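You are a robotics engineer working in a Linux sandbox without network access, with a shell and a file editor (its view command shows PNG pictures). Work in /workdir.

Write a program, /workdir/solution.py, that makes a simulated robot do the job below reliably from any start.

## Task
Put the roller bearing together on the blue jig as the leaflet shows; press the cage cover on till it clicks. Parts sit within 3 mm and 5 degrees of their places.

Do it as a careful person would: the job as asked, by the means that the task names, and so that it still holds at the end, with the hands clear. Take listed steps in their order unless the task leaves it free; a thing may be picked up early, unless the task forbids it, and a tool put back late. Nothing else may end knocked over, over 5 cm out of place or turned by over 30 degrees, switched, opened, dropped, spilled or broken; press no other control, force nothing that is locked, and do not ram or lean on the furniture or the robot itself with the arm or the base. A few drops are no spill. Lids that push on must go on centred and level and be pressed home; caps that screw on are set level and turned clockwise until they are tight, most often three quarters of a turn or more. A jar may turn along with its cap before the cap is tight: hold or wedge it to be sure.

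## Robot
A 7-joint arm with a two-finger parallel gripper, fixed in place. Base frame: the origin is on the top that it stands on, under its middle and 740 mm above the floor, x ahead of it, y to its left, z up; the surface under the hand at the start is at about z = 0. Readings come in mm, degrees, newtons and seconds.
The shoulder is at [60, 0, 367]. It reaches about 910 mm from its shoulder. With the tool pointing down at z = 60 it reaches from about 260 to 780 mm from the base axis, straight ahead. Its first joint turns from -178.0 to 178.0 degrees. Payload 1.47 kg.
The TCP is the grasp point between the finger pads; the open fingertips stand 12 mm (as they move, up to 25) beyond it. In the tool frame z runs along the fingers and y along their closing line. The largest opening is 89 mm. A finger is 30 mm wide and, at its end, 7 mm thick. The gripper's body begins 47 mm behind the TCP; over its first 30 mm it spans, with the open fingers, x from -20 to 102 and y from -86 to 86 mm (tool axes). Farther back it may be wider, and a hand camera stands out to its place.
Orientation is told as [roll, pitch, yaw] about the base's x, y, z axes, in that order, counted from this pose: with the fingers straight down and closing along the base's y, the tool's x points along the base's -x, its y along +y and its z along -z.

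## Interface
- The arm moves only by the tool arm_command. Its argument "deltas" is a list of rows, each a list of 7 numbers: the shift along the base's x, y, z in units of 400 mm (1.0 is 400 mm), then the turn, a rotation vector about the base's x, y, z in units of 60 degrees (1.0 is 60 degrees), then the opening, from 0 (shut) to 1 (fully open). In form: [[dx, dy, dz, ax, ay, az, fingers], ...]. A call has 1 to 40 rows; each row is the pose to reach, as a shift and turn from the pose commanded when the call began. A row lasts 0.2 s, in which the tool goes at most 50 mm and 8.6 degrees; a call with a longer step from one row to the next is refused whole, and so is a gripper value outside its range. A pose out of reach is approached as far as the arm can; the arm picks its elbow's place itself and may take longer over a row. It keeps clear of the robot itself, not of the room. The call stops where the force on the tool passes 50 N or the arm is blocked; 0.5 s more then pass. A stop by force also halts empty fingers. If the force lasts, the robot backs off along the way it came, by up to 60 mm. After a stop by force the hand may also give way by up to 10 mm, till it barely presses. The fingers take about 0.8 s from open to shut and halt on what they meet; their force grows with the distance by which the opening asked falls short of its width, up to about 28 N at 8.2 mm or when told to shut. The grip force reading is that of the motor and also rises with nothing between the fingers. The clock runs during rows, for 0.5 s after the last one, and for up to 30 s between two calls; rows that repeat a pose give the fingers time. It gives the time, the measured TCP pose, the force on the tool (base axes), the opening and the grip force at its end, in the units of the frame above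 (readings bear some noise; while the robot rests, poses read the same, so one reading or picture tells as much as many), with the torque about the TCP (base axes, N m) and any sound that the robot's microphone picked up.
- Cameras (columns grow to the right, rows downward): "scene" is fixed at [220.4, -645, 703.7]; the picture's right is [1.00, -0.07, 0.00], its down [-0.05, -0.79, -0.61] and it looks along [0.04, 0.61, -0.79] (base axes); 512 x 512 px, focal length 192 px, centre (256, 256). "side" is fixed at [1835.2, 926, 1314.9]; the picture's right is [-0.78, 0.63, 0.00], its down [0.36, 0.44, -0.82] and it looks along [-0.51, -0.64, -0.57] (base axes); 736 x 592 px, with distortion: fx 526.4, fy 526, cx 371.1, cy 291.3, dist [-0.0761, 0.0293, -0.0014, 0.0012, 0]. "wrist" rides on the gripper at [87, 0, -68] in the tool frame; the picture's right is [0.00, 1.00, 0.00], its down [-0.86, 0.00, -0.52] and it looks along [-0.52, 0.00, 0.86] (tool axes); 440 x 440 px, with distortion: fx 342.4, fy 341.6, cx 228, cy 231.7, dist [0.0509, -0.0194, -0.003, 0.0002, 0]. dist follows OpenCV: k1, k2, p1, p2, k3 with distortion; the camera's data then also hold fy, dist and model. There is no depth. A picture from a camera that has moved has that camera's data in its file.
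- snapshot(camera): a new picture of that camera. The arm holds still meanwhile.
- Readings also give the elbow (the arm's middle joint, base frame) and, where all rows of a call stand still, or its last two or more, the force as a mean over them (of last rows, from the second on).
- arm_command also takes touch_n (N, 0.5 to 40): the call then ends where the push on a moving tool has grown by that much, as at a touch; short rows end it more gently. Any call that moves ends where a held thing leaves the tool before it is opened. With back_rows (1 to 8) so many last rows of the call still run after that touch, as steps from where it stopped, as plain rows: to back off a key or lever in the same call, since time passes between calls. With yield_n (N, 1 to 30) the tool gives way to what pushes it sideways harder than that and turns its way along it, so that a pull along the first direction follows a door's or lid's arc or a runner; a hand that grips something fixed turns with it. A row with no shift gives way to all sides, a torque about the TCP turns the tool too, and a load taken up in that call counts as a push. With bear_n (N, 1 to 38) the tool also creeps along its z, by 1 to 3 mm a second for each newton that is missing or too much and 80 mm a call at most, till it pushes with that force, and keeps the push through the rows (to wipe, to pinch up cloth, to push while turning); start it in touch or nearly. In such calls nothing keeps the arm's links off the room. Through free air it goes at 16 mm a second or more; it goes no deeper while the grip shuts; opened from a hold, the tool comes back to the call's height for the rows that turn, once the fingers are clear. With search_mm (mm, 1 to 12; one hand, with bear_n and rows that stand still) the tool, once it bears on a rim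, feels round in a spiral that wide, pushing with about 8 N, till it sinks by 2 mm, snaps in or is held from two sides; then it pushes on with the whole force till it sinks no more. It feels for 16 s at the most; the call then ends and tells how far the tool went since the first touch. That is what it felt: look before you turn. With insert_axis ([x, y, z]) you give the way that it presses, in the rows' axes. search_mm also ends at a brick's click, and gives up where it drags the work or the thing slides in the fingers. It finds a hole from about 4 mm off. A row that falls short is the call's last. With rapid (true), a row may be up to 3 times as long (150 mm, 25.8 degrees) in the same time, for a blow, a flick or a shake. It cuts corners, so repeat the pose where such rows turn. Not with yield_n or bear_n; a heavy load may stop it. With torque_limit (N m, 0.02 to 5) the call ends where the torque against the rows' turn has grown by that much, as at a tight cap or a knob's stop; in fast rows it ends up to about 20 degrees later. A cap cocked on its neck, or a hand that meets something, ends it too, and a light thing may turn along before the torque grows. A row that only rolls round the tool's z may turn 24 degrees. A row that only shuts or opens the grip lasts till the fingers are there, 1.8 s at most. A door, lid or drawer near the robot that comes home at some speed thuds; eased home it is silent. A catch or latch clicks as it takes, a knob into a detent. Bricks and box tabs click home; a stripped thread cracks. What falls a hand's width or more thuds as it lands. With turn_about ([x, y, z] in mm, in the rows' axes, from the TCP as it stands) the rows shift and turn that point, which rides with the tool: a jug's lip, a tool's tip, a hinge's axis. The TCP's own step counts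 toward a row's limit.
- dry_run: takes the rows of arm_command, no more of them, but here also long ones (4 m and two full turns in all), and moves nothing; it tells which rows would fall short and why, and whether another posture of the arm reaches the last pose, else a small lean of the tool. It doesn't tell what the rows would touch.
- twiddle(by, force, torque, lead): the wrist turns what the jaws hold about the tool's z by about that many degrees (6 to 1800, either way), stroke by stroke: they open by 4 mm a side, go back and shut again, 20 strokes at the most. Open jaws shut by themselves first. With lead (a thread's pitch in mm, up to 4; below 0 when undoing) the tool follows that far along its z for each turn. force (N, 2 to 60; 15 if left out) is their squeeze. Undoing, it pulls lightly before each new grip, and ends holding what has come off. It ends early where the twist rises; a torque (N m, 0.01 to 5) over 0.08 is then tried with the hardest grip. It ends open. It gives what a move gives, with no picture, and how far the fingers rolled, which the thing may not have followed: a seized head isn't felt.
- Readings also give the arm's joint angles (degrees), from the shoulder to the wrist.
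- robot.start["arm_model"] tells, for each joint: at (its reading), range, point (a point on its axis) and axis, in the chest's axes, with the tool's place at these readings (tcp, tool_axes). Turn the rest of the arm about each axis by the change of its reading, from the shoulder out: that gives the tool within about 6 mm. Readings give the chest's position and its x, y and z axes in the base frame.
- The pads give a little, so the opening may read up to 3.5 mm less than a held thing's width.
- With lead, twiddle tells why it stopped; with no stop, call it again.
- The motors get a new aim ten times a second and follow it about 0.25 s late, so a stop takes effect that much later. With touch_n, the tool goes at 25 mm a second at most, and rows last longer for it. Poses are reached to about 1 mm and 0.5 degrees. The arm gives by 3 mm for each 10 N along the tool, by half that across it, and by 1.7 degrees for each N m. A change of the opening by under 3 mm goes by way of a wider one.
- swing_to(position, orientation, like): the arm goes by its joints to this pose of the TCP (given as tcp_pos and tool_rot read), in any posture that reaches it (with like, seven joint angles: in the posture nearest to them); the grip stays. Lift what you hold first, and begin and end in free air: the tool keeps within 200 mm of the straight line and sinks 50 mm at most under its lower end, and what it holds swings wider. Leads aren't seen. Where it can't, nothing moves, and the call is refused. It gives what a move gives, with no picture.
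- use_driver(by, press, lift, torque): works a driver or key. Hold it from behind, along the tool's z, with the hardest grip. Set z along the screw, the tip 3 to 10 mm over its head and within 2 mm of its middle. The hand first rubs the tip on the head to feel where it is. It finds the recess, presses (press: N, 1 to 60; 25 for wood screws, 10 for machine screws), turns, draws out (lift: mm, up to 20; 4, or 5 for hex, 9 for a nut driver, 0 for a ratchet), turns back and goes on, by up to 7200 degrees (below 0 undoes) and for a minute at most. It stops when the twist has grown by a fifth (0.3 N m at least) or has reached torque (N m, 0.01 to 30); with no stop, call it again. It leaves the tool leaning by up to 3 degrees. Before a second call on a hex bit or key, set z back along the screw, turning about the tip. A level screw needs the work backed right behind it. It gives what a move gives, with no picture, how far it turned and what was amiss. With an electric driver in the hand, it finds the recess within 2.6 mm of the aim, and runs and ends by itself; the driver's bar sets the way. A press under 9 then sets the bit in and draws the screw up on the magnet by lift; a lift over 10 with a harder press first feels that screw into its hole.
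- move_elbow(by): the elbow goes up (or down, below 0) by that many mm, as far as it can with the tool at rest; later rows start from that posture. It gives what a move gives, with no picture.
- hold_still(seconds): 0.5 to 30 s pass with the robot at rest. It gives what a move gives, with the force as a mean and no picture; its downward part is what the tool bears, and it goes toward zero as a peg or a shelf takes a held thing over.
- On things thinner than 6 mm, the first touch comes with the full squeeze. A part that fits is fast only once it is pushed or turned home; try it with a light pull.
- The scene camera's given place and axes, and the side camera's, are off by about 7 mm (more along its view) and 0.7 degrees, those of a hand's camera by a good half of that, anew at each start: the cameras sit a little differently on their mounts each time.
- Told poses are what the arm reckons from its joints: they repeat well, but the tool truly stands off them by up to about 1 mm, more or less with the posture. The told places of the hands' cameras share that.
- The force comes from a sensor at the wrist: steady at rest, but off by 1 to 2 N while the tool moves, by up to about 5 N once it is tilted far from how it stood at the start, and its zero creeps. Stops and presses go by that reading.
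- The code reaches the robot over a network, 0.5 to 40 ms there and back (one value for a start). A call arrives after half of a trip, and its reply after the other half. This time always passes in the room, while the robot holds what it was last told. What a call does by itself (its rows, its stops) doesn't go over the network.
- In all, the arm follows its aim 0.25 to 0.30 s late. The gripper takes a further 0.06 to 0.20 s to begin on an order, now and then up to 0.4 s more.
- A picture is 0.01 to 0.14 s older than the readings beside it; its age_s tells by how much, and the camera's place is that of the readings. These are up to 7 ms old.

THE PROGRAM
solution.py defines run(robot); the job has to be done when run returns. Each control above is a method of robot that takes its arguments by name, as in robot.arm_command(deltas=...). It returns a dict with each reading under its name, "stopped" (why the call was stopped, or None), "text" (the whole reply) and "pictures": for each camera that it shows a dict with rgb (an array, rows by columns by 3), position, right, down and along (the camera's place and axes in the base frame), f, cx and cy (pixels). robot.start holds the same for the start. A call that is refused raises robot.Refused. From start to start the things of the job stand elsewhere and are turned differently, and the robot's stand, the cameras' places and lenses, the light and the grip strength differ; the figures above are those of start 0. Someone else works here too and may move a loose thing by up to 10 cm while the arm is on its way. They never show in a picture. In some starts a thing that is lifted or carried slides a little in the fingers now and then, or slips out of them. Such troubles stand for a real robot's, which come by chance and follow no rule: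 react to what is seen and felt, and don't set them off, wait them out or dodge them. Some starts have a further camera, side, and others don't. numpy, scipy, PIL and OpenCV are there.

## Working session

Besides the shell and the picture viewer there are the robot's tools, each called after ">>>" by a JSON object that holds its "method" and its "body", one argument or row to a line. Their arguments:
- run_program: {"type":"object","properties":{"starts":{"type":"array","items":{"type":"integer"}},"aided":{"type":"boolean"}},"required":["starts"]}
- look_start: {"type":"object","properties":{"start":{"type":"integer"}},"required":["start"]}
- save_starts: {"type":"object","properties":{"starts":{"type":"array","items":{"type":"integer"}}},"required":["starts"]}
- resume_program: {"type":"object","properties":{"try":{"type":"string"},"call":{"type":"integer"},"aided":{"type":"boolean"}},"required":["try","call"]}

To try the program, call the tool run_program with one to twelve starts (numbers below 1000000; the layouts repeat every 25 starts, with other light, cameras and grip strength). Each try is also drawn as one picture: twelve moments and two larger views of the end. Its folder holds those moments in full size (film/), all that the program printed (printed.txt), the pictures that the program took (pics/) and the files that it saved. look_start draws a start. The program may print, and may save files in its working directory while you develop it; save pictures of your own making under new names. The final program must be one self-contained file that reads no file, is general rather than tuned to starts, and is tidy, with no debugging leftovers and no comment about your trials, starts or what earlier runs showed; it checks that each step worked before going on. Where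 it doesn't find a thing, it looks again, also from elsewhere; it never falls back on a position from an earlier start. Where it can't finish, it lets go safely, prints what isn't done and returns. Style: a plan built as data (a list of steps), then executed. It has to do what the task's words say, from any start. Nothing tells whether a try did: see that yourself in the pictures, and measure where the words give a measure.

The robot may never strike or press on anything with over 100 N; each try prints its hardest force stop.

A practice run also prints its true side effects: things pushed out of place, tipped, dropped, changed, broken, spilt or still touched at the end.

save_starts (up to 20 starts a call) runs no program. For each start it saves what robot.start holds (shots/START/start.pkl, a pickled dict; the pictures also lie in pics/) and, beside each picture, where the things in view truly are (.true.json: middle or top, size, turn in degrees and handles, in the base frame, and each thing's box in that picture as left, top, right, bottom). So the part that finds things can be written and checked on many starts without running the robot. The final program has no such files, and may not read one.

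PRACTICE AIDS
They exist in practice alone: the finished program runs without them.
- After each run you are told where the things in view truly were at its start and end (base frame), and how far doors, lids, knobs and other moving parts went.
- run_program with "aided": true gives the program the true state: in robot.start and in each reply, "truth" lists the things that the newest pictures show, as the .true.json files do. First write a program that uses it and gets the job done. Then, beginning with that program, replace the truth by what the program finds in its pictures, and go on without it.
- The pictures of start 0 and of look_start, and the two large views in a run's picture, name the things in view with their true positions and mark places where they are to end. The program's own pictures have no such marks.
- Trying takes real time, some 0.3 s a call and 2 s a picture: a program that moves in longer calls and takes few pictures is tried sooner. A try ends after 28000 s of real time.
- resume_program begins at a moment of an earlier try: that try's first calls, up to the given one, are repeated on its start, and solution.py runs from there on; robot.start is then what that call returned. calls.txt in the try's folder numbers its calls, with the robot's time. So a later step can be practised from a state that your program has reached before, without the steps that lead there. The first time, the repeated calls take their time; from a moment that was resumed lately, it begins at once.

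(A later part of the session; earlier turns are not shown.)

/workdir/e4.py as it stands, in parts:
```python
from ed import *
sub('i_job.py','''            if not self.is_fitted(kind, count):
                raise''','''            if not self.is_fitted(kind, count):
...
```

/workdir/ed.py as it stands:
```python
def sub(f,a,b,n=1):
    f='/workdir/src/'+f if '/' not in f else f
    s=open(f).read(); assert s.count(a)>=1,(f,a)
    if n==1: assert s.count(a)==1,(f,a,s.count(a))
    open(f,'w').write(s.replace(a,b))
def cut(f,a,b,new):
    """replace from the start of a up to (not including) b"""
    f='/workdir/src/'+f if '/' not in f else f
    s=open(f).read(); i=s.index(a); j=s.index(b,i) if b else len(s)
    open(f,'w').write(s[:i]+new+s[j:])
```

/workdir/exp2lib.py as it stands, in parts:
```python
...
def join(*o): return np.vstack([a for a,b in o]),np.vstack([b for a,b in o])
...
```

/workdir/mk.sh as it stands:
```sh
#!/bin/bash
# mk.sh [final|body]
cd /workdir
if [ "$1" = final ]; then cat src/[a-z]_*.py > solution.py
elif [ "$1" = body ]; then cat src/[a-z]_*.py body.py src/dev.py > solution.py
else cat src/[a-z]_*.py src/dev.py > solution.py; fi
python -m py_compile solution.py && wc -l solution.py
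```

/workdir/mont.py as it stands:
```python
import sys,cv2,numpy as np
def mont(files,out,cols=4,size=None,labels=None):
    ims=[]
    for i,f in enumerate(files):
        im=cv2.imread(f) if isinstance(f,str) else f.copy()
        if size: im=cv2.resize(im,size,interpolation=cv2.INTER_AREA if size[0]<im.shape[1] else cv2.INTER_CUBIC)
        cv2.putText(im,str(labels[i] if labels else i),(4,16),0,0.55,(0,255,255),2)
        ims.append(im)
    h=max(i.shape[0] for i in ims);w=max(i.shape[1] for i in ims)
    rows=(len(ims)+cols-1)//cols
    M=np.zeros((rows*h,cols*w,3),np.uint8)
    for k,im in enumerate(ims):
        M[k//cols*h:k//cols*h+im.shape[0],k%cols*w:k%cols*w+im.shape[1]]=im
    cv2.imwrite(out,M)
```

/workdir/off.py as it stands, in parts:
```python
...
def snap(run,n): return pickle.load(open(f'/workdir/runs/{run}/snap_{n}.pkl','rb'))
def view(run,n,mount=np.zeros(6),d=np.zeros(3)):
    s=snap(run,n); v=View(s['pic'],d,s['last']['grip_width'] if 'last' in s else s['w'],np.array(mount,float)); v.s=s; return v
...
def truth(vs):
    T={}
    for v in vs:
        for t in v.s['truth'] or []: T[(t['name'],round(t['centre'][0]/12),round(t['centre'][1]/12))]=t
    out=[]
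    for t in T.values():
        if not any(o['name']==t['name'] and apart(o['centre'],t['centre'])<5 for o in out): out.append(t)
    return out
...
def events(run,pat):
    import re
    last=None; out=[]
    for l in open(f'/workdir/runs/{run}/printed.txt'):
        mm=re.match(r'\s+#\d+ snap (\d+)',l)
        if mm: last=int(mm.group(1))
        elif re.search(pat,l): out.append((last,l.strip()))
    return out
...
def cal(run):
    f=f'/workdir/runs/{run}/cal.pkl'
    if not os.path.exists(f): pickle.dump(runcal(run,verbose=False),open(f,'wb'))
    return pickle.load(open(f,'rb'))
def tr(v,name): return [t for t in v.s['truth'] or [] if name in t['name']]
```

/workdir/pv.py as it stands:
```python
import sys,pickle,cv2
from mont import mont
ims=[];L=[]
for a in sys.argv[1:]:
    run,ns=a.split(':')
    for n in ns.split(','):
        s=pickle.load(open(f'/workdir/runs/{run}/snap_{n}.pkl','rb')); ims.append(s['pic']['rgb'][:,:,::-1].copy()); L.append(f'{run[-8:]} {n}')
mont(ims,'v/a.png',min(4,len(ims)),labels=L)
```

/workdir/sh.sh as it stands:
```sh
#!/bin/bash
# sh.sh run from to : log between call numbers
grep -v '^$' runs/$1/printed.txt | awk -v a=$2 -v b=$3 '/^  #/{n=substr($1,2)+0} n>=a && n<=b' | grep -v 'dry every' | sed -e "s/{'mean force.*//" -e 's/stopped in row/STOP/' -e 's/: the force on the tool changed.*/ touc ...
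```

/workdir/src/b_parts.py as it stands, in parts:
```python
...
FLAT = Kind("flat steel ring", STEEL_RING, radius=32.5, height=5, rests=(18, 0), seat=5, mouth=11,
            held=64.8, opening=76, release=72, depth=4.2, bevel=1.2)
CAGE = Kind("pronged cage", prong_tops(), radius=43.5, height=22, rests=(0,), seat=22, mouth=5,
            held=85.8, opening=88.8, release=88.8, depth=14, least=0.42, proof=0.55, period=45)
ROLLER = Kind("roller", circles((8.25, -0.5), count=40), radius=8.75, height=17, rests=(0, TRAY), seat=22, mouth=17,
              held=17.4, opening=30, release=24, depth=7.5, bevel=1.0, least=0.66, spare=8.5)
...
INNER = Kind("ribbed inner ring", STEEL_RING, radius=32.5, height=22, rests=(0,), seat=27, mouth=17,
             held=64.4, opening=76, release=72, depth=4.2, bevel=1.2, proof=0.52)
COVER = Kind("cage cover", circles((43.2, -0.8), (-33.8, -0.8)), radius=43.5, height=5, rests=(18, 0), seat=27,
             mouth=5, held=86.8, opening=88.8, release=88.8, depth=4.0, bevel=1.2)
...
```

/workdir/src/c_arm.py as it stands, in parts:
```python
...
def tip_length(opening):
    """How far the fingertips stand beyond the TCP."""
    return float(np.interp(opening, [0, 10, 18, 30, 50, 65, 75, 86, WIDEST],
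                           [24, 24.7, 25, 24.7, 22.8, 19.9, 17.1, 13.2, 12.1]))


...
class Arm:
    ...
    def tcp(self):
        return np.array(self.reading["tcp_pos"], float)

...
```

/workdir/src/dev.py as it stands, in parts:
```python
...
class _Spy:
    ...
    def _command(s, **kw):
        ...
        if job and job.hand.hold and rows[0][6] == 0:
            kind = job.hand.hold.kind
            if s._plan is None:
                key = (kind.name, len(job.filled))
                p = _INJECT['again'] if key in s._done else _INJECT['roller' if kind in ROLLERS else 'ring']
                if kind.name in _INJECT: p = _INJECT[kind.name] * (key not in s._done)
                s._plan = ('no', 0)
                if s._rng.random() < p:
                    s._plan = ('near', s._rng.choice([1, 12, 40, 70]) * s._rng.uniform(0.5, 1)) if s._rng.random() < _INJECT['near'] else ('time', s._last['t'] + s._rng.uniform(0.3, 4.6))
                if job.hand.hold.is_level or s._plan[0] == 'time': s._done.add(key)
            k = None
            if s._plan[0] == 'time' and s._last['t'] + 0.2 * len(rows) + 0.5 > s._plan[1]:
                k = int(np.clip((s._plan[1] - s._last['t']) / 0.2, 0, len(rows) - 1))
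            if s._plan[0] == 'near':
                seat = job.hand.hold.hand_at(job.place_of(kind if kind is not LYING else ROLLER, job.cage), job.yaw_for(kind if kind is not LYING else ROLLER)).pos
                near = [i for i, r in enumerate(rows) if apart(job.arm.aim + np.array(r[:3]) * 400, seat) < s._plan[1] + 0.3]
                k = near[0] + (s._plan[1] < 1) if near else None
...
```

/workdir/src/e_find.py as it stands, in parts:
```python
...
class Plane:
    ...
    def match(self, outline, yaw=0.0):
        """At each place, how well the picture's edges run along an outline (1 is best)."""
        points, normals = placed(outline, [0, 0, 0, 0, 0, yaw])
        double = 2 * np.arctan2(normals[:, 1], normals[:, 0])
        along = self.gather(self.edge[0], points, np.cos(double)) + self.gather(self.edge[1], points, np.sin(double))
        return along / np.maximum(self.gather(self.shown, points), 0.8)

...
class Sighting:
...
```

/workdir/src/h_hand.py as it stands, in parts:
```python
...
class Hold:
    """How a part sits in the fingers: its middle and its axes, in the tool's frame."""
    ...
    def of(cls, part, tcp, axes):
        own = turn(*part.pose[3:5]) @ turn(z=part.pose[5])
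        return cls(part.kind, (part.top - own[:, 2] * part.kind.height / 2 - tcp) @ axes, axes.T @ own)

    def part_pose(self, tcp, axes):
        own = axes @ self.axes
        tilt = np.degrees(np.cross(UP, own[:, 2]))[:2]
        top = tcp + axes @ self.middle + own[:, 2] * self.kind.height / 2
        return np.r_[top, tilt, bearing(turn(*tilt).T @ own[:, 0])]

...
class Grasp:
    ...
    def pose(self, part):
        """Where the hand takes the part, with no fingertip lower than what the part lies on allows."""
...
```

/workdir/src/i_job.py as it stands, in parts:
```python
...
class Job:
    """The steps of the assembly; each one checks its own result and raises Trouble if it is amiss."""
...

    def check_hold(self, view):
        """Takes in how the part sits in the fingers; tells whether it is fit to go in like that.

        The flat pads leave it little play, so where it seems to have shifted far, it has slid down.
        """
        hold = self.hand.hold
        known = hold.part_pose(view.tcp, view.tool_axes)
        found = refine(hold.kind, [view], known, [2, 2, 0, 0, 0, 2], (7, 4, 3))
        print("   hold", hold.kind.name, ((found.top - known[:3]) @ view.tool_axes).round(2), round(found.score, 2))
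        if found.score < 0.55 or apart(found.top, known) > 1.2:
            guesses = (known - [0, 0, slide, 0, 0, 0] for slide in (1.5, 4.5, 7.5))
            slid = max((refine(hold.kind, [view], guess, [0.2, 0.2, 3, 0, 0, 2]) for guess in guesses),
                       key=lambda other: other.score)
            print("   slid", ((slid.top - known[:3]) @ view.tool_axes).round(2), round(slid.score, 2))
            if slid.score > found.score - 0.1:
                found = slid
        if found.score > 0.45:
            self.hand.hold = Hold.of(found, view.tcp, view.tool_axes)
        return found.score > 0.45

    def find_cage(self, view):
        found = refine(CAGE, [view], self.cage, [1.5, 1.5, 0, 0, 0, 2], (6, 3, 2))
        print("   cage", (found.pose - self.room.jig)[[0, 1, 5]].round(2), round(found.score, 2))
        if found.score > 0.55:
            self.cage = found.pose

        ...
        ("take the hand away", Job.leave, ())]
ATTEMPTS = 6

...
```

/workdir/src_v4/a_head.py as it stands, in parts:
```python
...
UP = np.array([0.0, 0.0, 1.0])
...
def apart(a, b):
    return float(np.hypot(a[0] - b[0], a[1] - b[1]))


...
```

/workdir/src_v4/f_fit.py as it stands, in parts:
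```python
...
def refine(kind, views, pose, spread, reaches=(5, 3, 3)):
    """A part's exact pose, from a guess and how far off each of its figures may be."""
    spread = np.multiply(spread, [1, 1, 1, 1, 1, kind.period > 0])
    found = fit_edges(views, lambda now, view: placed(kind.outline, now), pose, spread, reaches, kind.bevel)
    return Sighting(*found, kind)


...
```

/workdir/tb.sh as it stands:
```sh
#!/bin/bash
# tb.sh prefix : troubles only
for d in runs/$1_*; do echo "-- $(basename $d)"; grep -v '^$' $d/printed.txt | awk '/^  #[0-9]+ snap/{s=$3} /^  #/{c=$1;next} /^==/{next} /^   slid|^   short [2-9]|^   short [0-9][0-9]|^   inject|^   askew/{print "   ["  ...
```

```bash
cd /workdir && cat > e5.py <<'EOF'
from ed import *
cut('i_job.py','    def check_hold(','    def find_cage(','''    def check_hold(self, view):
        """Takes in how the part sits in the fingers; tells whether it is fit to go in like that.

        The flat pads leave it little play, so where it seems to have shifted far, it has slid down or tipped.
        """
        kind = self.hand.hold.kind
        known = self.hand.hold.part_pose(view.tcp, view.tool_axes)
        found = refine(kind, [view], known, [2, 2, 0, 0, 0, 2], (7, 4, 3))
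        print("   hold", kind.name, ((found.top - known[:3]) @ view.tool_axes).round(2), round(found.score, 2))
        if found.score < 0.55 or apart(found.top, known) > 1.2:
            tip = 0 if kind in (ROLLER, CAGE) else 5
            guesses = (known - [0, 0, slide, 0, 0, 0] for slide in (1.5, 4.5, 7.5))
            moved = max((refine(kind, [view], guess, [0.2, 0.2, 3, tip, tip, 2], (9, 5, 3, 3)) for guess in guesses),
                        key=lambda other: other.score)
            print("   slid", ((moved.top - known[:3]) @ view.tool_axes).round(2), moved.pose[3:5].round(1), round(moved.score, 2))
            if moved.score > found.score - 0.1:
                found = moved
        if found.score > 0.45:
            self.hand.hold = Hold.of(found, view.tcp, view.tool_axes)
        return found.score > 0.45 and self.hand.hold.is_level

''')
sub('i_job.py','ATTEMPTS = 6','ATTEMPTS = 8')
EOF
python e5.py; cat > t33.py <<'EOF'
from off import *
K={k.name:k for k in (FLAT,CAGE,INNER,COVER,ROLLER)}
class O: pass
for run,ns in (('032_start319',[41]),('023_start311',[134]),('032_start317',[89]),('032_start323',[97]),('032_start318',[67]),('032_start320',[75,79]),('032_start315',[48,56,72]),('032_start324',[37]),('022_start233',[72])):
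    off,jig,m,tc=cal(run)
    for n,l in events(run,'   hold (?!large)'):
        if n not in ns: continue
        kind=[k for nm,k in K.items() if nm in l][0]; v=view(run,n,m,off)
        t=[t for t in tr(v,kind.name) if apart(t['centre'],v.tcp)<12 and t['centre'][2]>55][0]
        j=O(); j.hand=O(); j.hand.hold=Hold.of(Sighting(np.r_[v.tcp-UP*(tip_length(kind.held)-kind.depth),0,0,jig[5]],1,kind),v.tcp,v.tool_axes)
        print(run,n,'true tilt',t['tilt'],'slide',round(v.tcp[2]-tip_length(kind.held)+kind.depth-kind.height/2-t['centre'][2],1)); print(Job.check_hold(j,v), j.hand.hold.lean)
EOF
python t33.py
```

```text
032_start319 41 true tilt 10 slide -0.6
   hold flat steel ring [ 1.4  -0.48 -0.  ] 0.71
   slid [0.03 0.25 3.25] [-5.6 -3.9] 0.69
False -3.9694831351736006
023_start311 134 true tilt 3 slide 0.7
   hold cage cover [0.28 1.18 0.  ] 0.71
   slid [-0.18  0.43  4.16] [ 1.5 -5.4] 0.77
False -5.586807261485796
032_start317 89 true tilt 3 slide 1.0
   hold cage cover [ 1.58 -0.57  0.  ] 0.74
   slid [0.31 0.06 0.32] [-1.   2.4] 0.99
True 2.7460857248407224
032_start323 97 true tilt 4 slide 1.5
   hold cage cover [-2.79  0.56 -0.01] 0.66
   slid [0.14 0.1  0.32] [-1.7  3. ] 1.0
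True 3.7171446204617777
032_start318 67 true tilt 4 slide 3.2
   hold roller [ 3.63 -0.35 -0.  ] 1.0
   slid [ 0.01 -0.18  3.32] [-0. -0.] 1.0
True -0.019467814214228506
032_start320 75 true tilt 0 slide 1.2
   hold roller [ 1.14 -0.04  0.  ] 1.0
True 0.05027361324392082
032_start320 79 true tilt 0 slide 1.1
   hold roller [2.11 0.07 0.02] 1.0
   slid [-0.02  0.    2.04] [0. 0.] 1.0
True 0.5488252927144086
032_start315 48 true tilt 0 slide 0.8
   hold roller [-1.03  1.63 -0.01] 0.61
   slid [-0.04  0.22 -0.15] [ 0. -0.] 0.87
True 0.09675529129028548
032_start315 56 true tilt 0 slide 0.3
   hold roller [-1.72  2.1   0.01] 0.61
   slid [-0.04  0.23 -0.3 ] [-0. -0.] 0.87
True -0.012041199330994868
032_start315 72 true tilt 0 slide 0.5
   hold roller [-0.44  0.2  -0.  ] 0.91
True 0.08632736809774992
032_start324 37 true tilt 0 slide 0.3
   hold pronged cage [-0.18  0.48  0.  ] 0.45
   slid [2.34 0.42 0.44] [-0. -0.] 0.52
True -0.17068705629236244
022_start233 72 true tilt 0 slide 4.5
   hold roller [ 2.33 -0.05 -0.01] 1.0
   slid [ 0.   -0.07  2.11] [ 0. -0.] 1.0
True -0.12177588370534312
```

```bash
cd /workdir && cat > e6.py <<'EOF'
from ed import *
sub('i_job.py','''            guesses = (known - [0, 0, slide, 0, 0, 0] for slide in (1.5, 4.5, 7.5))
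''','''            guesses = (known + np.r_[0, 0, -slide, view.tool_axes[:2, 1] * tip * share, 0]
                       for slide, share in ((1.5, 0), (4.5, 0), (7.5, 0), (0, 1.4), (0, -1.4)))
''')
EOF
python e6.py; python t33.py | head -8; cat > t34.py <<'EOF'
import glob,re,sys,os,numpy as np
for d in sorted(glob.glob('runs/0[123]*_*')):
    if not os.path.exists(d+'/printed.txt') or os.path.basename(d)[:3] in ('024','025','026','027'): continue
    L=[l.rstrip() for l in open(d+'/printed.txt') if l.strip()]
    kind=None; hist=[]; jig=None
    for i,l in enumerate(L):
        m=re.match(r'   pin (\w+ ?\w*)',l)
        if m: kind=m.group(1); hist=[]
        m=re.match(r'  #\d+ arm_c (\d+).* t([\d.]+) \[(.*?)\] \[(.*?)\].* w([\d.]+) g([\d.]+)',l)
        if m:
            p=np.array(m.group(3).split(),float); hist.append((float(m.group(2)),float(m.group(6)),p,l))
            if "'touch_n': 3}" in l: jig=p
        if 'slipped' in l and 'inject' not in ' '.join(L[i-3:i]) and jig is not None:
            h=[x for x in hist if x[1]>10]
            if not h: continue
            e=hist[-1]; print(os.path.basename(d),kind,f'{e[0]-h[0][0]:.1f}s from pick {np.hypot(*(e[2]-h[0][2])[:2]):.0f} dz {(e[2]-h[0][2])[2]:.0f} to jig {np.hypot(*(e[2]-jig)[:2]):.0f}', re.findall(r'stopped in row \d+',e[3]), e[3].split()[2])
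EOF
python t34.py
```

```text
032_start319 41 true tilt 10 slide -0.6
   hold flat steel ring [ 1.4  -0.48 -0.  ] 0.71
   slid [ 0.3  -0.34 -1.49] [-0.2  9.4] 0.94
False 9.300799089997891
023_start311 134 true tilt 3 slide 0.7
   hold cage cover [0.28 1.18 0.  ] 0.71
   slid [-0.03  0.21 -0.86] [-0.1  2.9] 1.0
True 2.7370222032425633
022_start226 pronged cage 2.6s from pick 1 dz 58 to jig 184 ['stopped in row 7'] 7
022_start226 roller 0 4.3s from pick 122 dz 59 to jig 37 ['stopped in row 7'] 7
022_start226 roller  25.7s from pick 257 dz 9 to jig 91 ['stopped in row 3'] 7
022_start229 cage cover 6.5s from pick 268 dz 4 to jig 150 ['stopped in row 5'] 5
022_start237 roller  2.2s from pick 1 dz 58 to jig 138 ['stopped in row 7'] 7
022_start237 roller  2.1s from pick 1 dz 57 to jig 425 ['stopped in row 7'] 7
022_start238 pronged cage 4.6s from pick 248 dz 60 to jig 1 ['stopped in row 8'] 8
022_start246 cage cover 2.2s from pick 1 dz 57 to jig 177 ['stopped in row 7'] 7
023_start300 roller  2.2s from pick 0 dz 54 to jig 193 ['stopped in row 6'] 6
023_start300 roller 1 1.9s from pick 8 dz 54 to jig 359 [] 7
023_start300 roller  1.9s from pick 1 dz 58 to jig 158 [] 7
023_start300 roller  2.0s from pick 0 dz 53 to jig 106 ['stopped in row 7'] 7
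023_start300 ribbed inner 4.0s from pick 205 dz 58 to jig 7 ['stopped in row 7'] 7
023_start305 roller 0 2.2s from pick 1 dz 53 to jig 149 ['stopped in row 6'] 6
023_start307 large outer 2.1s from pick 1 dz 64 to jig 288 ['stopped in row 7'] 7
023_start307 large outer 2.2s from pick 2 dz 63 to jig 296 ['stopped in row 7'] 7
023_start307 large outer 2.2s from pick 1 dz 59 to jig 154 ['stopped in row 7'] 7
023_start307 large outer 2.1s from pick 2 dz 61 to jig 241 ['stopped in row 7'] 7
023_start311 cage cover 1.0s from pick 2 dz 11 to jig 292 ['stopped in row 3'] 6
032_start317 cage cover 1.1s from pick 1 dz 14 to jig 298 ['stopped in row 4'] 6
032_start318 roller  3.4s from pick 105 dz 59 to jig 39 [] 4
032_start318 cage cover 2.7s from pick 46 dz 39 to jig 214 ['stopped in row 3'] 9
032_start319 flat steel 3.5s from pick 192 dz 41 to jig 6 ['stopped in row 7'] 7
032_start319 roller  4.2s from pick 185 dz 59 to jig 43 ['stopped in row 9'] 9
032_start319 cage cover 1.4s from pick 5 dz 18 to jig 317 ['stopped in row 5'] 7
032_start319 cage cover 2.4s from pick 1 dz 58 to jig 150 ['stopped in row 7'] 7
032_start320 flat steel 1.6s from pick 1 dz 40 to jig 198 [] 5
032_start320 cage cover 1.6s from pick 0 dz 32 to jig 312 ['stopped in row 6'] 6
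032_start320 cage cover 3.3s from pick 109 dz 41 to jig 204 ['stopped in row 5'] 11
032_start320 large outer 2.5s from pick 0 dz 58 to jig 441 ['stopped in row 8'] 8
032_start323 roller  2.0s from pick 0 dz 58 to jig 235 [] 7
032_start323 roller  4.2s from pick 99 dz 59 to jig 56 ['stopped in row 9'] 13
```

```bash
cd /workdir && cat > t35.py <<'EOF'
from off import *
for run in ('022_start226','032_start318','032_start319','032_start323','022_start237','023_start300','023_start305'):
    off,jig,m,tc=cal(run)
    for n,l in events(run,'roller.*slipped'):
        before=truth([type('V',(),{'s':snap(run,k)}) for k in range(1,n+1)])
        after=truth([type('V',(),{'s':snap(run,k)}) for k in range(n+1,n+5)])
        new=[t for t in after if 'roller' in t['name'] and not any('roller' in b['name'] and apart(b['centre'],t['centre'])<4 and abs(b['centre'][2]-t['centre'][2])<3 for b in before)]
        print(run,n,'pick',(np.array(snap(run,n)['last']['tcp_pos'])-jig[:3])[:2].round(),[((np.array(t['centre'])-[*jig[:2],0]).round().tolist(),t['tilt']) for t in new])
EOF
python t35.py
```

```text
022_start226 57 pick [ 60. 113.] [([23.0, 83.0, 9.0], 90)]
022_start226 76 pick [ 40. 116.] [([19.0, 88.0, 9.0], 90)]
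032_start318 49 pick [-23. 119.] [([28.0, 27.0, 36.0], 0), ([119.0, 278.0, 9.0], 0)]
032_start319 80 pick [-210.   43.] [([-139.0, 19.0, 9.0], 0)]
032_start323 55 pick [  12. -237.] [([11.0, -228.0, 9.0], 0)]
032_start323 69 pick [  36. -145.] [([17.0, -110.0, 9.0], 0)]
022_start237 41 pick [136. -28.] [([140.0, -30.0, 9.0], 0)]
022_start237 67 pick [ 81. 418.] [([72.0, 436.0, 9.0], 90), ([-37.0, 1.0, 36.0], 0)]
023_start300 57 pick [ 94. 169.] [([73.0, 230.0, 9.0], 90)]
023_start300 63 pick [111. 343.] [([97.0, 358.0, 9.0], 90)]
023_start300 75 pick [151. -52.] [([153.0, -76.0, 9.0], 90)]
023_start300 85 pick [ 79. -74.] [([74.0, -76.0, 9.0], 0)]
023_start300 113 pick [ -30. -208.] [([-28.0, -26.0, 36.0], 180)]
023_start300 119 pick [ -32. -208.] [([-28.0, -26.0, 36.0], 180)]
023_start305 49 pick [ -59. -138.] [([-101.0, -104.0, 13.0], 90)]
023_start305 92 pick [ 34. 160.] []
023_start305 110 pick [106. 279.] []
```

```bash
cd /workdir && sed -i 's/^_INJECT = .*/_INJECT = dict(ring=0.0, roller=0.6, again=0.0, near=0.0, salt=2)/; s/s._rng.uniform(0.3, 4.6))/s._rng.uniform(1.0, 3.6))/' src/dev.py && ./mk.sh
```

```text
1481 solution.py
```

>>> {"method": "run_program", "body": {
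  "starts": [401,402,404,408,410,412],
  "aided": true
}}

```text
start 401: the program ran to its end; ended at 637 s after 554 calls; force stops 0; side effects: none; picture: runs/033_start401/film.png
truly, at the start (base frame, mm): flat steel ring middle [614.0, -258.0, 21.0], turned 1.0 degrees; pronged cage middle [325.0, -104.0, 11.0], turned -83.0 degrees; ribbed inner ring middle [458.0, -386.0, 11.0], turned 164.0 degrees; large outer ring middle [672.0, -107.0, 14.0], turned -66.0 degrees; bearing roller middle [337.0, -350.0, 9.0], turned -146.0 degrees; bearing roller middle [410.0, -123.0, 9.0], turned -40.0 degrees; bearing roller middle [228.0, -427.0, 9.0], turned -42.0 degrees; bearing roller middle [509.0, -126.0, 9.0], turned -179.0 degrees; bearing roller middle [232.0, -155.0, 9.0], turned -114.0 degrees; bearing roller middle [354.0, -408.0, 9.0], turned -173.0 degrees; bearing roller middle [285.0, -256.0, 13.0], turned 45.0 degrees; bearing roller middle [579.0, -388.0, 9.0], turned 137.0 degrees; cage cover middle [729.0, -256.0, 20.0], turned 1.0 degrees; leaflet middle [453.0, 92.0, 133.0], turned -2.0 degrees; ring rest middle [679.0, -257.0, 9.0], turned 1.0 degrees; shallow tray middle [201.0, -259.0, 6.0], turned -3.0 degrees
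truly, at the end (base frame, mm): flat steel ring middle [450.0, -241.0, 25.0], turned -29.0 degrees; pronged cage middle [450.0, -241.0, 33.0], turned -135.0 degrees; ribbed inner ring middle [450.0, -241.0, 38.0], turned 164.0 degrees; large outer ring middle [451.0, -242.0, 36.0], turned -97.0 degrees; bearing roller middle [476.0, -267.0, 36.0], turned -126.0 degrees; bearing roller middle [450.0, -278.0, 36.0], turned -79.0 degrees; bearing roller middle [476.0, -215.0, 36.0], turned -12.0 degrees; bearing roller middle [424.0, -267.0, 36.0], turned 39.0 degrees; bearing roller middle [424.0, -215.0, 36.0], turned -24.0 degrees; bearing roller middle [413.0, -241.0, 36.0], turned 157.0 degrees; bearing roller middle [488.0, -242.0, 36.0], turned 10.0 degrees; bearing roller middle [450.0, -204.0, 36.0], turned 166.0 degrees; cage cover middle [450.0, -241.0, 47.0], turned -36.0 degrees; shallow tray middle [201.0, -259.0, 6.0], turned -3.0 degrees; leaflet middle [453.0, 92.0, 133.0], turned -3.0 degrees; ring rest middle [679.0, -257.0, 9.0], turned 1.0 degrees

start 402: the program ran to its end; ended at 211 s after 262 calls; force stops 0; side effects: none; picture: runs/033_start402/film.png
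truly, at the start (base frame, mm): flat steel ring middle [667.0, 232.0, 21.0], turned 37.0 degrees; pronged cage middle [416.0, 217.0, 11.0], turned 134.0 degrees; ribbed inner ring middle [535.0, 351.0, 11.0], turned -157.0 degrees; large outer ring middle [672.0, 459.0, 14.0], turned 49.0 degrees; bearing roller middle [234.0, 90.0, 9.0], turned 132.0 degrees; bearing roller middle [294.0, 8.0, 9.0], turned 60.0 degrees; bearing roller middle [632.0, -41.0, 9.0], turned -154.0 degrees; bearing roller middle [452.0, -249.0, 9.0], turned 167.0 degrees; bearing roller middle [402.0, -95.0, 13.0], turned -123.0 degrees; cage cover middle [759.0, 301.0, 20.0], turned 37.0 degrees; shallow tray middle [376.0, -58.0, 6.0], turned 45.0 degrees
truly, at the end (base frame, mm): flat steel ring middle [524.0, 114.0, 25.0], turned 25.0 degrees; pronged cage middle [524.0, 114.0, 33.0], turned 153.0 degrees; ribbed inner ring middle [535.0, 351.0, 11.0], turned -157.0 degrees; large outer ring middle [672.0, 459.0, 14.0], turned 49.0 degrees; bearing roller middle [234.0, 90.0, 9.0], turned 132.0 degrees; bearing roller middle [370.0, 80.0, 9.0], turned 95.0 degrees; bearing roller middle [632.0, -41.0, 9.0], turned -154.0 degrees; bearing roller middle [452.0, -249.0, 9.0], turned 167.0 degrees; bearing roller middle [402.0, -95.0, 13.0], turned -123.0 degrees; bearing roller middle [318.0, -20.0, 9.0], turned 19.0 degrees; cage cover middle [759.0, 301.0, 20.0], turned 37.0 degrees; shallow tray middle [376.0, -58.0, 6.0], turned 45.0 degrees; leaflet middle [288.0, 346.0, 133.0], turned 48.0 degrees; ring rest middle [719.0, 271.0, 9.0], turned 37.0 degrees

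start 404: the program ran to its end; ended at 909 s after 784 calls; force stops 0; side effects: none; picture: runs/033_start404/film.png
truly, at the start (base frame, mm): flat steel ring middle [655.0, 271.0, 21.0], turned 49.0 degrees; pronged cage middle [251.0, 129.0, 11.0], turned 0.0 degrees; ribbed inner ring middle [522.0, 314.0, 11.0], turned -90.0 degrees; large outer ring middle [571.0, 443.0, 14.0], turned 137.0 degrees; bearing roller middle [581.0, 72.0, 9.0], turned -156.0 degrees; bearing roller middle [419.0, 234.0, 9.0], turned 82.0 degrees; bearing roller middle [554.0, 35.0, 9.0], turned -23.0 degrees; bearing roller middle [723.0, 157.0, 9.0], turned 145.0 degrees; bearing roller middle [366.0, 190.0, 9.0], turned 154.0 degrees; bearing roller middle [494.0, -134.0, 9.0], turned 48.0 degrees; bearing roller middle [308.0, 27.0, 13.0], turned 114.0 degrees; bearing roller middle [361.0, 254.0, 9.0], turned -24.0 degrees; cage cover middle [730.0, 358.0, 20.0], turned 49.0 degrees; shallow tray middle [360.0, 20.0, 6.0], turned 48.0 degrees; ring rest middle [697.0, 320.0, 9.0], turned 49.0 degrees; leaflet middle [300.0, 436.0, 133.0], turned 43.0 degrees
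truly, at the end (base frame, mm): flat steel ring middle [524.0, 184.0, 25.0], turned 5.0 degrees; pronged cage middle [524.0, 184.0, 33.0], turned -45.0 degrees; ribbed inner ring middle [524.0, 184.0, 38.0], turned -151.0 degrees; large outer ring middle [524.0, 186.0, 36.0], turned 106.0 degrees; bearing roller middle [562.0, 184.0, 36.0], turned -110.0 degrees; bearing roller middle [487.0, 184.0, 36.0], turned 69.0 degrees; bearing roller middle [524.0, 147.0, 36.0], turned 95.0 degrees; bearing roller middle [498.0, 158.0, 36.0], turned 52.0 degrees; bearing roller middle [498.0, 210.0, 36.0], turned -110.0 degrees; bearing roller middle [550.0, 210.0, 36.0], turned 15.0 degrees; bearing roller middle [550.0, 158.0, 36.0], turned 151.0 degrees; bearing roller middle [524.0, 221.0, 36.0], turned -69.0 degrees; cage cover middle [524.0, 184.0, 47.0], turned 12.0 degrees; shallow tray middle [360.0, 20.0, 6.0], turned 48.0 degrees; leaflet middle [300.0, 436.0, 133.0], turned 43.0 degrees; ring rest middle [697.0, 320.0, 9.0], turned 49.0 degrees

start 408: the program ran to its end; ended at 956 s after 812 calls; force stops 0; side effects: none; picture: runs/033_start408/film.png
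truly, at the start (base frame, mm): flat steel ring middle [645.0, 177.0, 21.0], turned 45.0 degrees; pronged cage middle [234.0, 3.0, 11.0], turned -143.0 degrees; ribbed inner ring middle [591.0, 4.0, 11.0], turned -85.0 degrees; large outer ring middle [598.0, 373.0, 14.0], turned -120.0 degrees; bearing roller middle [381.0, 178.0, 9.0], turned -123.0 degrees; bearing roller middle [588.0, 107.0, 9.0], turned 176.0 degrees; bearing roller middle [392.0, -221.0, 9.0], turned -143.0 degrees; cage cover middle [726.0, 258.0, 20.0], turned 45.0 degrees; leaflet middle [288.0, 345.0, 133.0], turned 46.0 degrees; ring rest middle [691.0, 223.0, 9.0], turned 45.0 degrees
truly, at the end (base frame, mm): flat steel ring middle [488.0, 78.0, 25.0], turned 15.0 degrees; pronged cage middle [489.0, 78.0, 33.0], turned -134.0 degrees; ribbed inner ring middle [488.0, 78.0, 38.0], turned -70.0 degrees; large outer ring middle [489.0, 77.0, 36.0], turned -151.0 degrees; bearing roller middle [489.0, 41.0, 36.0], turned -172.0 degrees; bearing roller middle [527.0, 78.0, 36.0], turned 105.0 degrees; bearing roller middle [488.0, 115.0, 36.0], turned -113.0 degrees; bearing roller middle [516.0, 51.0, 36.0], turned -3.0 degrees; bearing roller middle [515.0, 104.0, 36.0], turned -46.0 degrees; cage cover middle [489.0, 78.0, 47.0], turned 72.0 degrees; shallow tray middle [328.0, -96.0, 6.0], turned 46.0 degrees; leaflet middle [288.0, 345.0, 133.0], turned 46.0 degrees; ring rest middle [691.0, 223.0, 9.0], turned 45.0 degrees

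start 410: the program ran to its end; ended at 1031 s after 982 calls; force stops 0; side effects: none; picture: runs/033_start410/film.png
truly, at the start (base frame, mm): flat steel ring middle [528.0, 332.0, 21.0], turned 65.0 degrees; pronged cage middle [272.0, 352.0, 11.0], turned -11.0 degrees; ribbed inner ring middle [358.0, 434.0, 11.0], turned -153.0 degrees; large outer ring middle [476.0, 572.0, 14.0], turned 153.0 degrees; bearing roller middle [448.0, 166.0, 9.0], turned -83.0 degrees; bearing roller middle [439.0, 117.0, 9.0], turned -107.0 degrees; bearing roller middle [453.0, 73.0, 9.0], turned -3.0 degrees; bearing roller middle [509.0, 185.0, 9.0], turned -144.0 degrees; cage cover middle [576.0, 436.0, 20.0], turned 65.0 degrees; shallow tray middle [276.0, -27.0, 6.0], turned 55.0 degrees; ring rest middle [555.0, 391.0, 9.0], turned 65.0 degrees
truly, at the end (base frame, mm): flat steel ring middle [347.0, 219.0, 25.0], turned 69.0 degrees; pronged cage middle [347.0, 217.0, 33.0], turned 25.0 degrees; ribbed inner ring middle [358.0, 434.0, 11.0], turned -153.0 degrees; large outer ring middle [476.0, 572.0, 14.0], turned 153.0 degrees; bearing roller middle [333.0, 182.0, 47.0], turned -121.0 degrees; bearing roller middle [360.0, 252.0, 36.0], turned -162.0 degrees; bearing roller middle [313.0, 202.0, 36.0], turned 105.0 degrees; bearing roller middle [430.0, 141.0, 9.0], turned -173.0 degrees; bearing roller middle [382.0, 205.0, 36.0], turned -128.0 degrees; bearing roller middle [312.0, 230.0, 36.0], turned -100.0 degrees; bearing roller middle [381.0, 233.0, 36.0], turned 170.0 degrees; bearing roller middle [331.0, 251.0, 36.0], turned 124.0 degrees; cage cover middle [576.0, 436.0, 20.0], turned 65.0 degrees; ring rest middle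 [555.0, 391.0, 9.0], turned 65.0 degrees; shallow tray middle [276.0, -27.0, 6.0], turned 55.0 degrees; leaflet middle [109.0, 454.0, 133.0], turned 48.0 degrees

start 412: the program ran to its end; ended at 736 s after 597 calls; force stops 0; side effects: none; picture: runs/033_start412/film.png
truly, at the start (base frame, mm): flat steel ring middle [258.0, -541.0, 21.0], turned -100.0 degrees; pronged cage middle [378.0, -231.0, 11.0], turned 99.0 degrees; ribbed inner ring middle [76.0, -318.0, 11.0], turned 176.0 degrees; large outer ring middle [414.0, -717.0, 14.0], turned -171.0 degrees; bearing roller middle [388.0, -24.0, 9.0], turned -49.0 degrees; bearing roller middle [336.0, -136.0, 9.0], turned -40.0 degrees; bearing roller middle [414.0, -134.0, 9.0], turned 155.0 degrees; bearing roller middle [340.0, 67.0, 9.0], turned 74.0 degrees; bearing roller middle [396.0, -376.0, 9.0], turned -70.0 degrees; bearing roller middle [200.0, -23.0, 13.0], turned -93.0 degrees; cage cover middle [238.0, -654.0, 20.0], turned -100.0 degrees; leaflet middle [579.0, -290.0, 133.0], turned -97.0 degrees; shallow tray middle [234.0, -112.0, 6.0], turned -97.0 degrees
truly, at the end (base frame, mm): flat steel ring middle [260.0, -350.0, 25.0], turned -56.0 degrees; pronged cage middle [260.0, -351.0, 33.0], turned 134.0 degrees; ribbed inner ring middle [260.0, -350.0, 38.0], turned -154.0 degrees; large outer ring middle [260.0, -349.0, 36.0], turned -141.0 degrees; bearing roller middle [297.0, -351.0, 36.0], turned -139.0 degrees; bearing roller middle [287.0, -325.0, 36.0], turned -56.0 degrees; bearing roller middle [234.0, -377.0, 36.0], turned -72.0 degrees; bearing roller middle [261.0, -314.0, 36.0], turned -115.0 degrees; bearing roller middle [234.0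, -324.0, 36.0], turned -78.0 degrees; bearing roller middle [260.0, -387.0, 36.0], turned 101.0 degrees; bearing roller middle [286.0, -377.0, 36.0], turned 37.0 degrees; cage cover middle [260.0, -351.0, 47.0], turned -78.0 degrees; shallow tray middle [234.0, -112.0, 6.0], turned -97.0 degrees; ring rest middle [246.0, -605.0, 9.0], turned -100.0 degrees; leaflet middle [579.0, -290.0, 133.0], turned -97.0 degrees
```

```bash
cd /workdir; ./tb.sh 033 130 | grep -v 'slipped\|slid\|inject roller\|short'; grep -c "The bearing is" runs/033_*/printed.txt | tr '\n' ' '
```

```text
-- 033_start401
   [#167 s46]   inject truth [([105.0, 112.0, 9.0], 90)]
   [#219 s56]   inject truth [([105.0, 112.0, 9.0], 90)]
   [#293 s70]   inject truth [([105.0, 112.0, 9.0], 90)]
   [#347 s80]   inject truth [([117.0, 106.0, 9.0], 90)]
-- 033_start402
   [#169 s45] stand roller 2 in a pocket: there is no clear way for the hand
   [#181 s45] stand roller 2 in a pocket: there is no clear way for the hand
   [#193 s45] stand roller 2 in a pocket: there is no clear way for the hand
   [#205 s45] stand roller 2 in a pocket: there is no clear way for the hand
   [#217 s45] stand roller 2 in a pocket: there is no clear way for the hand
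   [#229 s45] stand roller 2 in a pocket: there is no clear way for the hand
   [#241 s45] stand roller 2 in a pocket: there is no clear way for the hand
   [#253 s45] stand roller 2 in a pocket: there is no clear way for the hand
   [#253 s45] Not done: stand roller 2 in a pocket; stand roller 3 in a pocket; stand roller 4 in a pocket; stand roller 5 in a po
-- 033_start404
   [#134 s40] stand roller 1 in a pocket: the fingers didn't close on the roller
   [#184 s50]   inject truth [([28.0, -26.0, 67.0], 0)]
   [#210 s54]   inject truth [([229.0, -25.0, 9.0], 90)]
   [#262 s64]   inject truth [([83.0, -104.0, 9.0], 90), ([229.0, -25.0, 9.0], 90)]
   [#317 s74]   inject truth [([83.0, -104.0, 9.0], 90), ([229.0, -25.0, 9.0], 90)]
   [#371 s84]   inject truth [([-96.0, 50.0, 9.0], 90), ([83.0, -104.0, 9.0], 90), ([229.0, -25.0, 9.0], 90)]
   [#452 s96]   inject truth [([-142.0, 89.0, 9.0], 180), ([83.0, -104.0, 9.0], 90), ([229.0, -25.0, 9.0], 90)]
   [#510 s106]   inject truth [([-36.0, -0.0, 36.0], 180), ([94.0, -117.0, 9.0], 90), ([229.0, -25.0, 9.0], 90)]
   [#587 s118]   inject truth [([-36.0, -0.0, 36.0], 180), ([115.0, -134.0, 9.0], 90), ([-25.0, -26.0, 36.0], 180)]
-- 033_start408
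   [#186 s50]   inject truth [([28.0, -26.0, 68.0], 0)]
   [#238 s60]   inject truth [([39.0, 1.0, 68.0], 0)]
   [#273 s65]   inject truth [([83.0, 38.0, 9.0], 0)]
   [#347 s79]   inject truth [([81.0, 39.0, 9.0], 0)]
   [#399 s89]   inject truth [([-5.0, -260.0, 9.0], 90)]
   [#495 s104]   inject truth [([112.0, 55.0, 9.0], 90)]
   [#532 s113] stand roller 8 in a pocket: a finger met something on its way round the roller
   [#746 s163]   askew cage cover [([678.7, 263.1, 17.7, -13.4, -13.8, 0.0], 0.93)]
-- 033_start410
   [#176 s47]   inject truth [([-26.0, -24.0, 48.0], 38)]
   [#251 s61]   inject truth [([-25.0, -24.0, 48.0], 36)]
   [#326 s75]   inject truth [([-26.0, -23.0, 48.0], 36), ([1.0, 38.0, 36.0], 180)]
   [#383 s86]   inject truth [([-27.0, -25.0, 47.0], 50), ([1.0, 38.0, 36.0], 180)]
   [#460 s98] stand roller 7 in a pocket: the roller isn't in its place
   [#602 s116] stand roller 7 in a pocket: the roller doesn't go in as it is held
   [#684 s128] stand roller 7 in a pocket: the roller doesn't go in as it is held
   [#756 s139] stand roller 7 in a pocket: the roller doesn't go in as it is held
   [#829 s150] stand roller 7 in a pocket: the roller doesn't go in as it is held
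   [#908 s161] stand roller 7 in a pocket: the roller doesn't go in as it is held
   [#980 s172] stand roller 7 in a pocket: the roller doesn't go in as it is held
   [#980 s172] Not done: stand roller 7 in a pocket; stand roller 8 in a pocket; lower the inner ring between the rollers; press t
-- 033_start412
   [#167 s48]   inject truth [([37.0, -1.0, 67.0], 0)]
   [#269 s62]   inject truth [([103.0, 194.0, 9.0], 90)]
   [#404 s84]   inject truth [([86.0, 201.0, 9.0], 90)]
runs/033_start401/printed.txt:1 runs/033_start402/printed.txt:0 runs/033_start404/printed.txt:1 runs/033_start408/printed.txt:1 runs/033_start410/printed.txt:0 runs/033_start412/printed.txt:1 
```

```bash
cd /workdir && ./sh.sh 033_start402 146 172 250; ./sh.sh 033_start402 253 262 200;  python pv.py 033_start410:47,48,98,99 033_start410:100,101,102,103
```

```text
  #146 snap 43
   cage [1.12 0.84 0.08] 0.91
== stand roller 2 in a pocket
  #147 1  t184.8 [506.7 76.6 157.2] [0.1 0.2 -114.7] F[0.3 -0.2 0.1] w30.0 g0.1 J[-17 15 27 132 -11 35 -48]  
  #150 12  t188.7 [295.0 6.9 142.0] [-0.2 0.3 165.2] F[0.4 -0.3 0.3] w30.0 g0.1 J[-15 -25 24 176 20 29 3]  
  #151 snap 44
  #152 5  t190.6 [294.5 8.2 62.8] [-0.1 0.3 164.7] F[0.6 0.2 0.2] w30.0 g0.0 J[-10 7 0 173 -37 0 43]  
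  #153 snap 45
   pin roller [-0.5 -0.1  0. ] [17.4  0.   0. ] 1.0
  #154 4  t192.0 [293.7 7.8 45.4] [-0.1 0.3 164.8] F[0.2 0.0 0.0] w30.0 g0.1 J[8 14 -17 171 -41 -6 47]  
  #155 5 {'touch_n': 4.0} t193.6 [293.7 7.9 35.5] [-0.1 0.3 164.8] F[0.5 0.0 0.2] w30.0 g0.0 J[12 18 -20 170 -39 -10 47]  
  #156 1  t194.7 [294.2 7.8 35.6] [-0.1 0.1 165.2] F[0.5 0.6 3.2] w17.3 g27.6 J[10 18 -19 170 -40 -9 47]  
  #157 7  t197.5 [294.3 8.3 93.0] [0.0 0.0 165.2] F[0.4 0.1 -0.3] w17.3 g27.7 J[52 24 -64 153 -126 -27 134]  
  #158 dry would fall short: row 6, 7, 8, 9 (row 6: joint 7 at its end (1 is at the shoulder); short by 21.0 mm and 4.0 degrees; another posture of the arm reaches the las
  #159 dry would fall short: row 11, 12, 13, 14, 15, 16, 17 (row 11: joint 7 at its end (1 is at the shoulder); short by 4.0 mm and 4.0 degrees; another posture of the arm
  #160 dry would fall short: row 10, 11, 12, 13, 14, 15, 16, 17 (row 10: joint 7 at its end (1 is at the shoulder); short by 6.0 mm and 5.0 degrees; another posture of the
  #161 dry would fall short: row 8, 9, 10, 11, 12, 13 (row 8: joint 6, 7 at its end (1 is at the shoulder); short by 21.0 mm and 4.0 degrees; another posture of the arm re
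  #162 dry would fall short: row 7, 8, 9, 10, 11 (row 7: joint 6, 7 at its end (1 is at the shoulder); short by 5.0 mm and 4.0 degrees; another posture of the arm reaches 
  #163 dry would fall short: row 7, 8, 9, 10, 11 (row 7: joint 7 at its end (1 is at the shoulder); short by 15.0 mm and 12.0 degrees; another posture of the arm reaches t
  #164 dry would fall short: row 10, 11, 12, 13, 14, 15, 16, 17 (row 10: joint 6, 7 at its end (1 is at the shoulder); short by 26.0 mm and 5.0 degrees; another posture of
  #165 dry would fall short: row 8, 9, 10, 11, 12, 13 (row 8: joint 6, 7 at its end (1 is at the shoulder); short by 9.0 mm and 5.0 degrees; another posture of the arm rea
  #166 dry would fall short: row 8, 9, 10, 11, 12, 13 (row 8: joint 6, 7 at its end (1 is at the shoulder); short by 17.0 mm and 13.0 degrees; another posture of the arm r
  #167 dry would fall short: row 7, 8, 9, 10, 11, 12, 13 (row 7: joint 6, 7 at its end (1 is at the shoulder); short by 21.0 mm and 4.0 degrees; another posture of the arm
  #168 dry would fall short: row 10, 11, 12, 13, 14, 15, 16, 17 (row 10: joint 6, 7 at its end (1 is at the shoulder); short by 23.0 mm and 14.0 degrees; another posture o
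  #169 dry would fall short: row 9, 10, 11, 12, 13, 14, 15, 16, 17 (row 9: joint 6, 7 at its end (1 is at the shoulder); short by 10.0 mm and 7.0 degrees; another posture 
stand roller 2 in a pocket: there is no clear way for the hand
  #170 dry would fall short: row 6, 7, 8, 9 (row 6: joint 7 at its end (1 is at the shoulder); short by 21.0 mm and 4.0 degrees; another posture of the arm reaches the las
  #171 dry would fall short: row 11, 12, 13, 14, 15, 16, 17 (row 11: joint 7 at its end (1 is at the shoulder); short by 4.0 mm and 4.0 degrees; another posture of the arm
  #172 dry would fall short: row 10, 11, 12, 13, 14, 15, 16, 17 (row 10: joint 7 at its end (1 is at the shoulder); short by 6.0 mm and 5.0 degrees; another posture of the
  #253 dry would fall short: row 9, 10, 11, 12, 13, 14, 15, 16, 17 (row 9: joint 6, 7 at its end (1 is at the shoulder); short by 10.0 mm and 7.0 degrees; another posture 
stand roller 2 in a pocket: there is no clear way for the hand
Not done: stand roller 2 in a pocket; stand roller 3 in a pocket; stand roller 4 in a pocket; stand roller 5 in a pocket; stand roller 6 in a pocket; stand roller 7 in a pocket; stand roller 8 in a po
  #256 6  t202.3 [371.0 80.4 98.6] [0.0 0.0 -159.9] F[0.3 -0.1 -0.1] w17.3 g28.0 J[55 34 -54 133 -130 -36 123]  
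  #257 5  t203.8 [370.7 79.9 57.9] [0.0 0.0 -159.9] F[0.6 -0.2 -0.4] w17.3 g27.6 J[46 37 -44 133 -124 -30 117]  
  #258 13 {'touch_n': 4.0} t206.6 [370.4 80.0 35.4] [0.0 0.0 -160.0] F[0.0 0.0 0.7] w17.3 g27.8 J[42 39 -39 133 -120 -28 112] STOP 12 touch
  #259 1  t207.8 [370.4 80.0 35.4] [0.0 0.0 -160.0] F[0.0 -0.1 -0.2] w24.0 g0.1 J[42 39 -39 133 -120 -28 112]  
  #260 6  t209.6 [370.2 80.5 83.4] [0.0 0.0 -160.0] F[0.5 -0.3 -0.1] w24.0 g0.1 J[52 35 -50 133 -128 -34 121]  
  #262 6  t211.3 [429.7 90.2 220.3] [0.2 0.0 -166.4] F[0.0 -0.2 -0.3] w24.0 g0.1 J[64 34 -68 114 -142 -58 144]  
cpu 50.3
```

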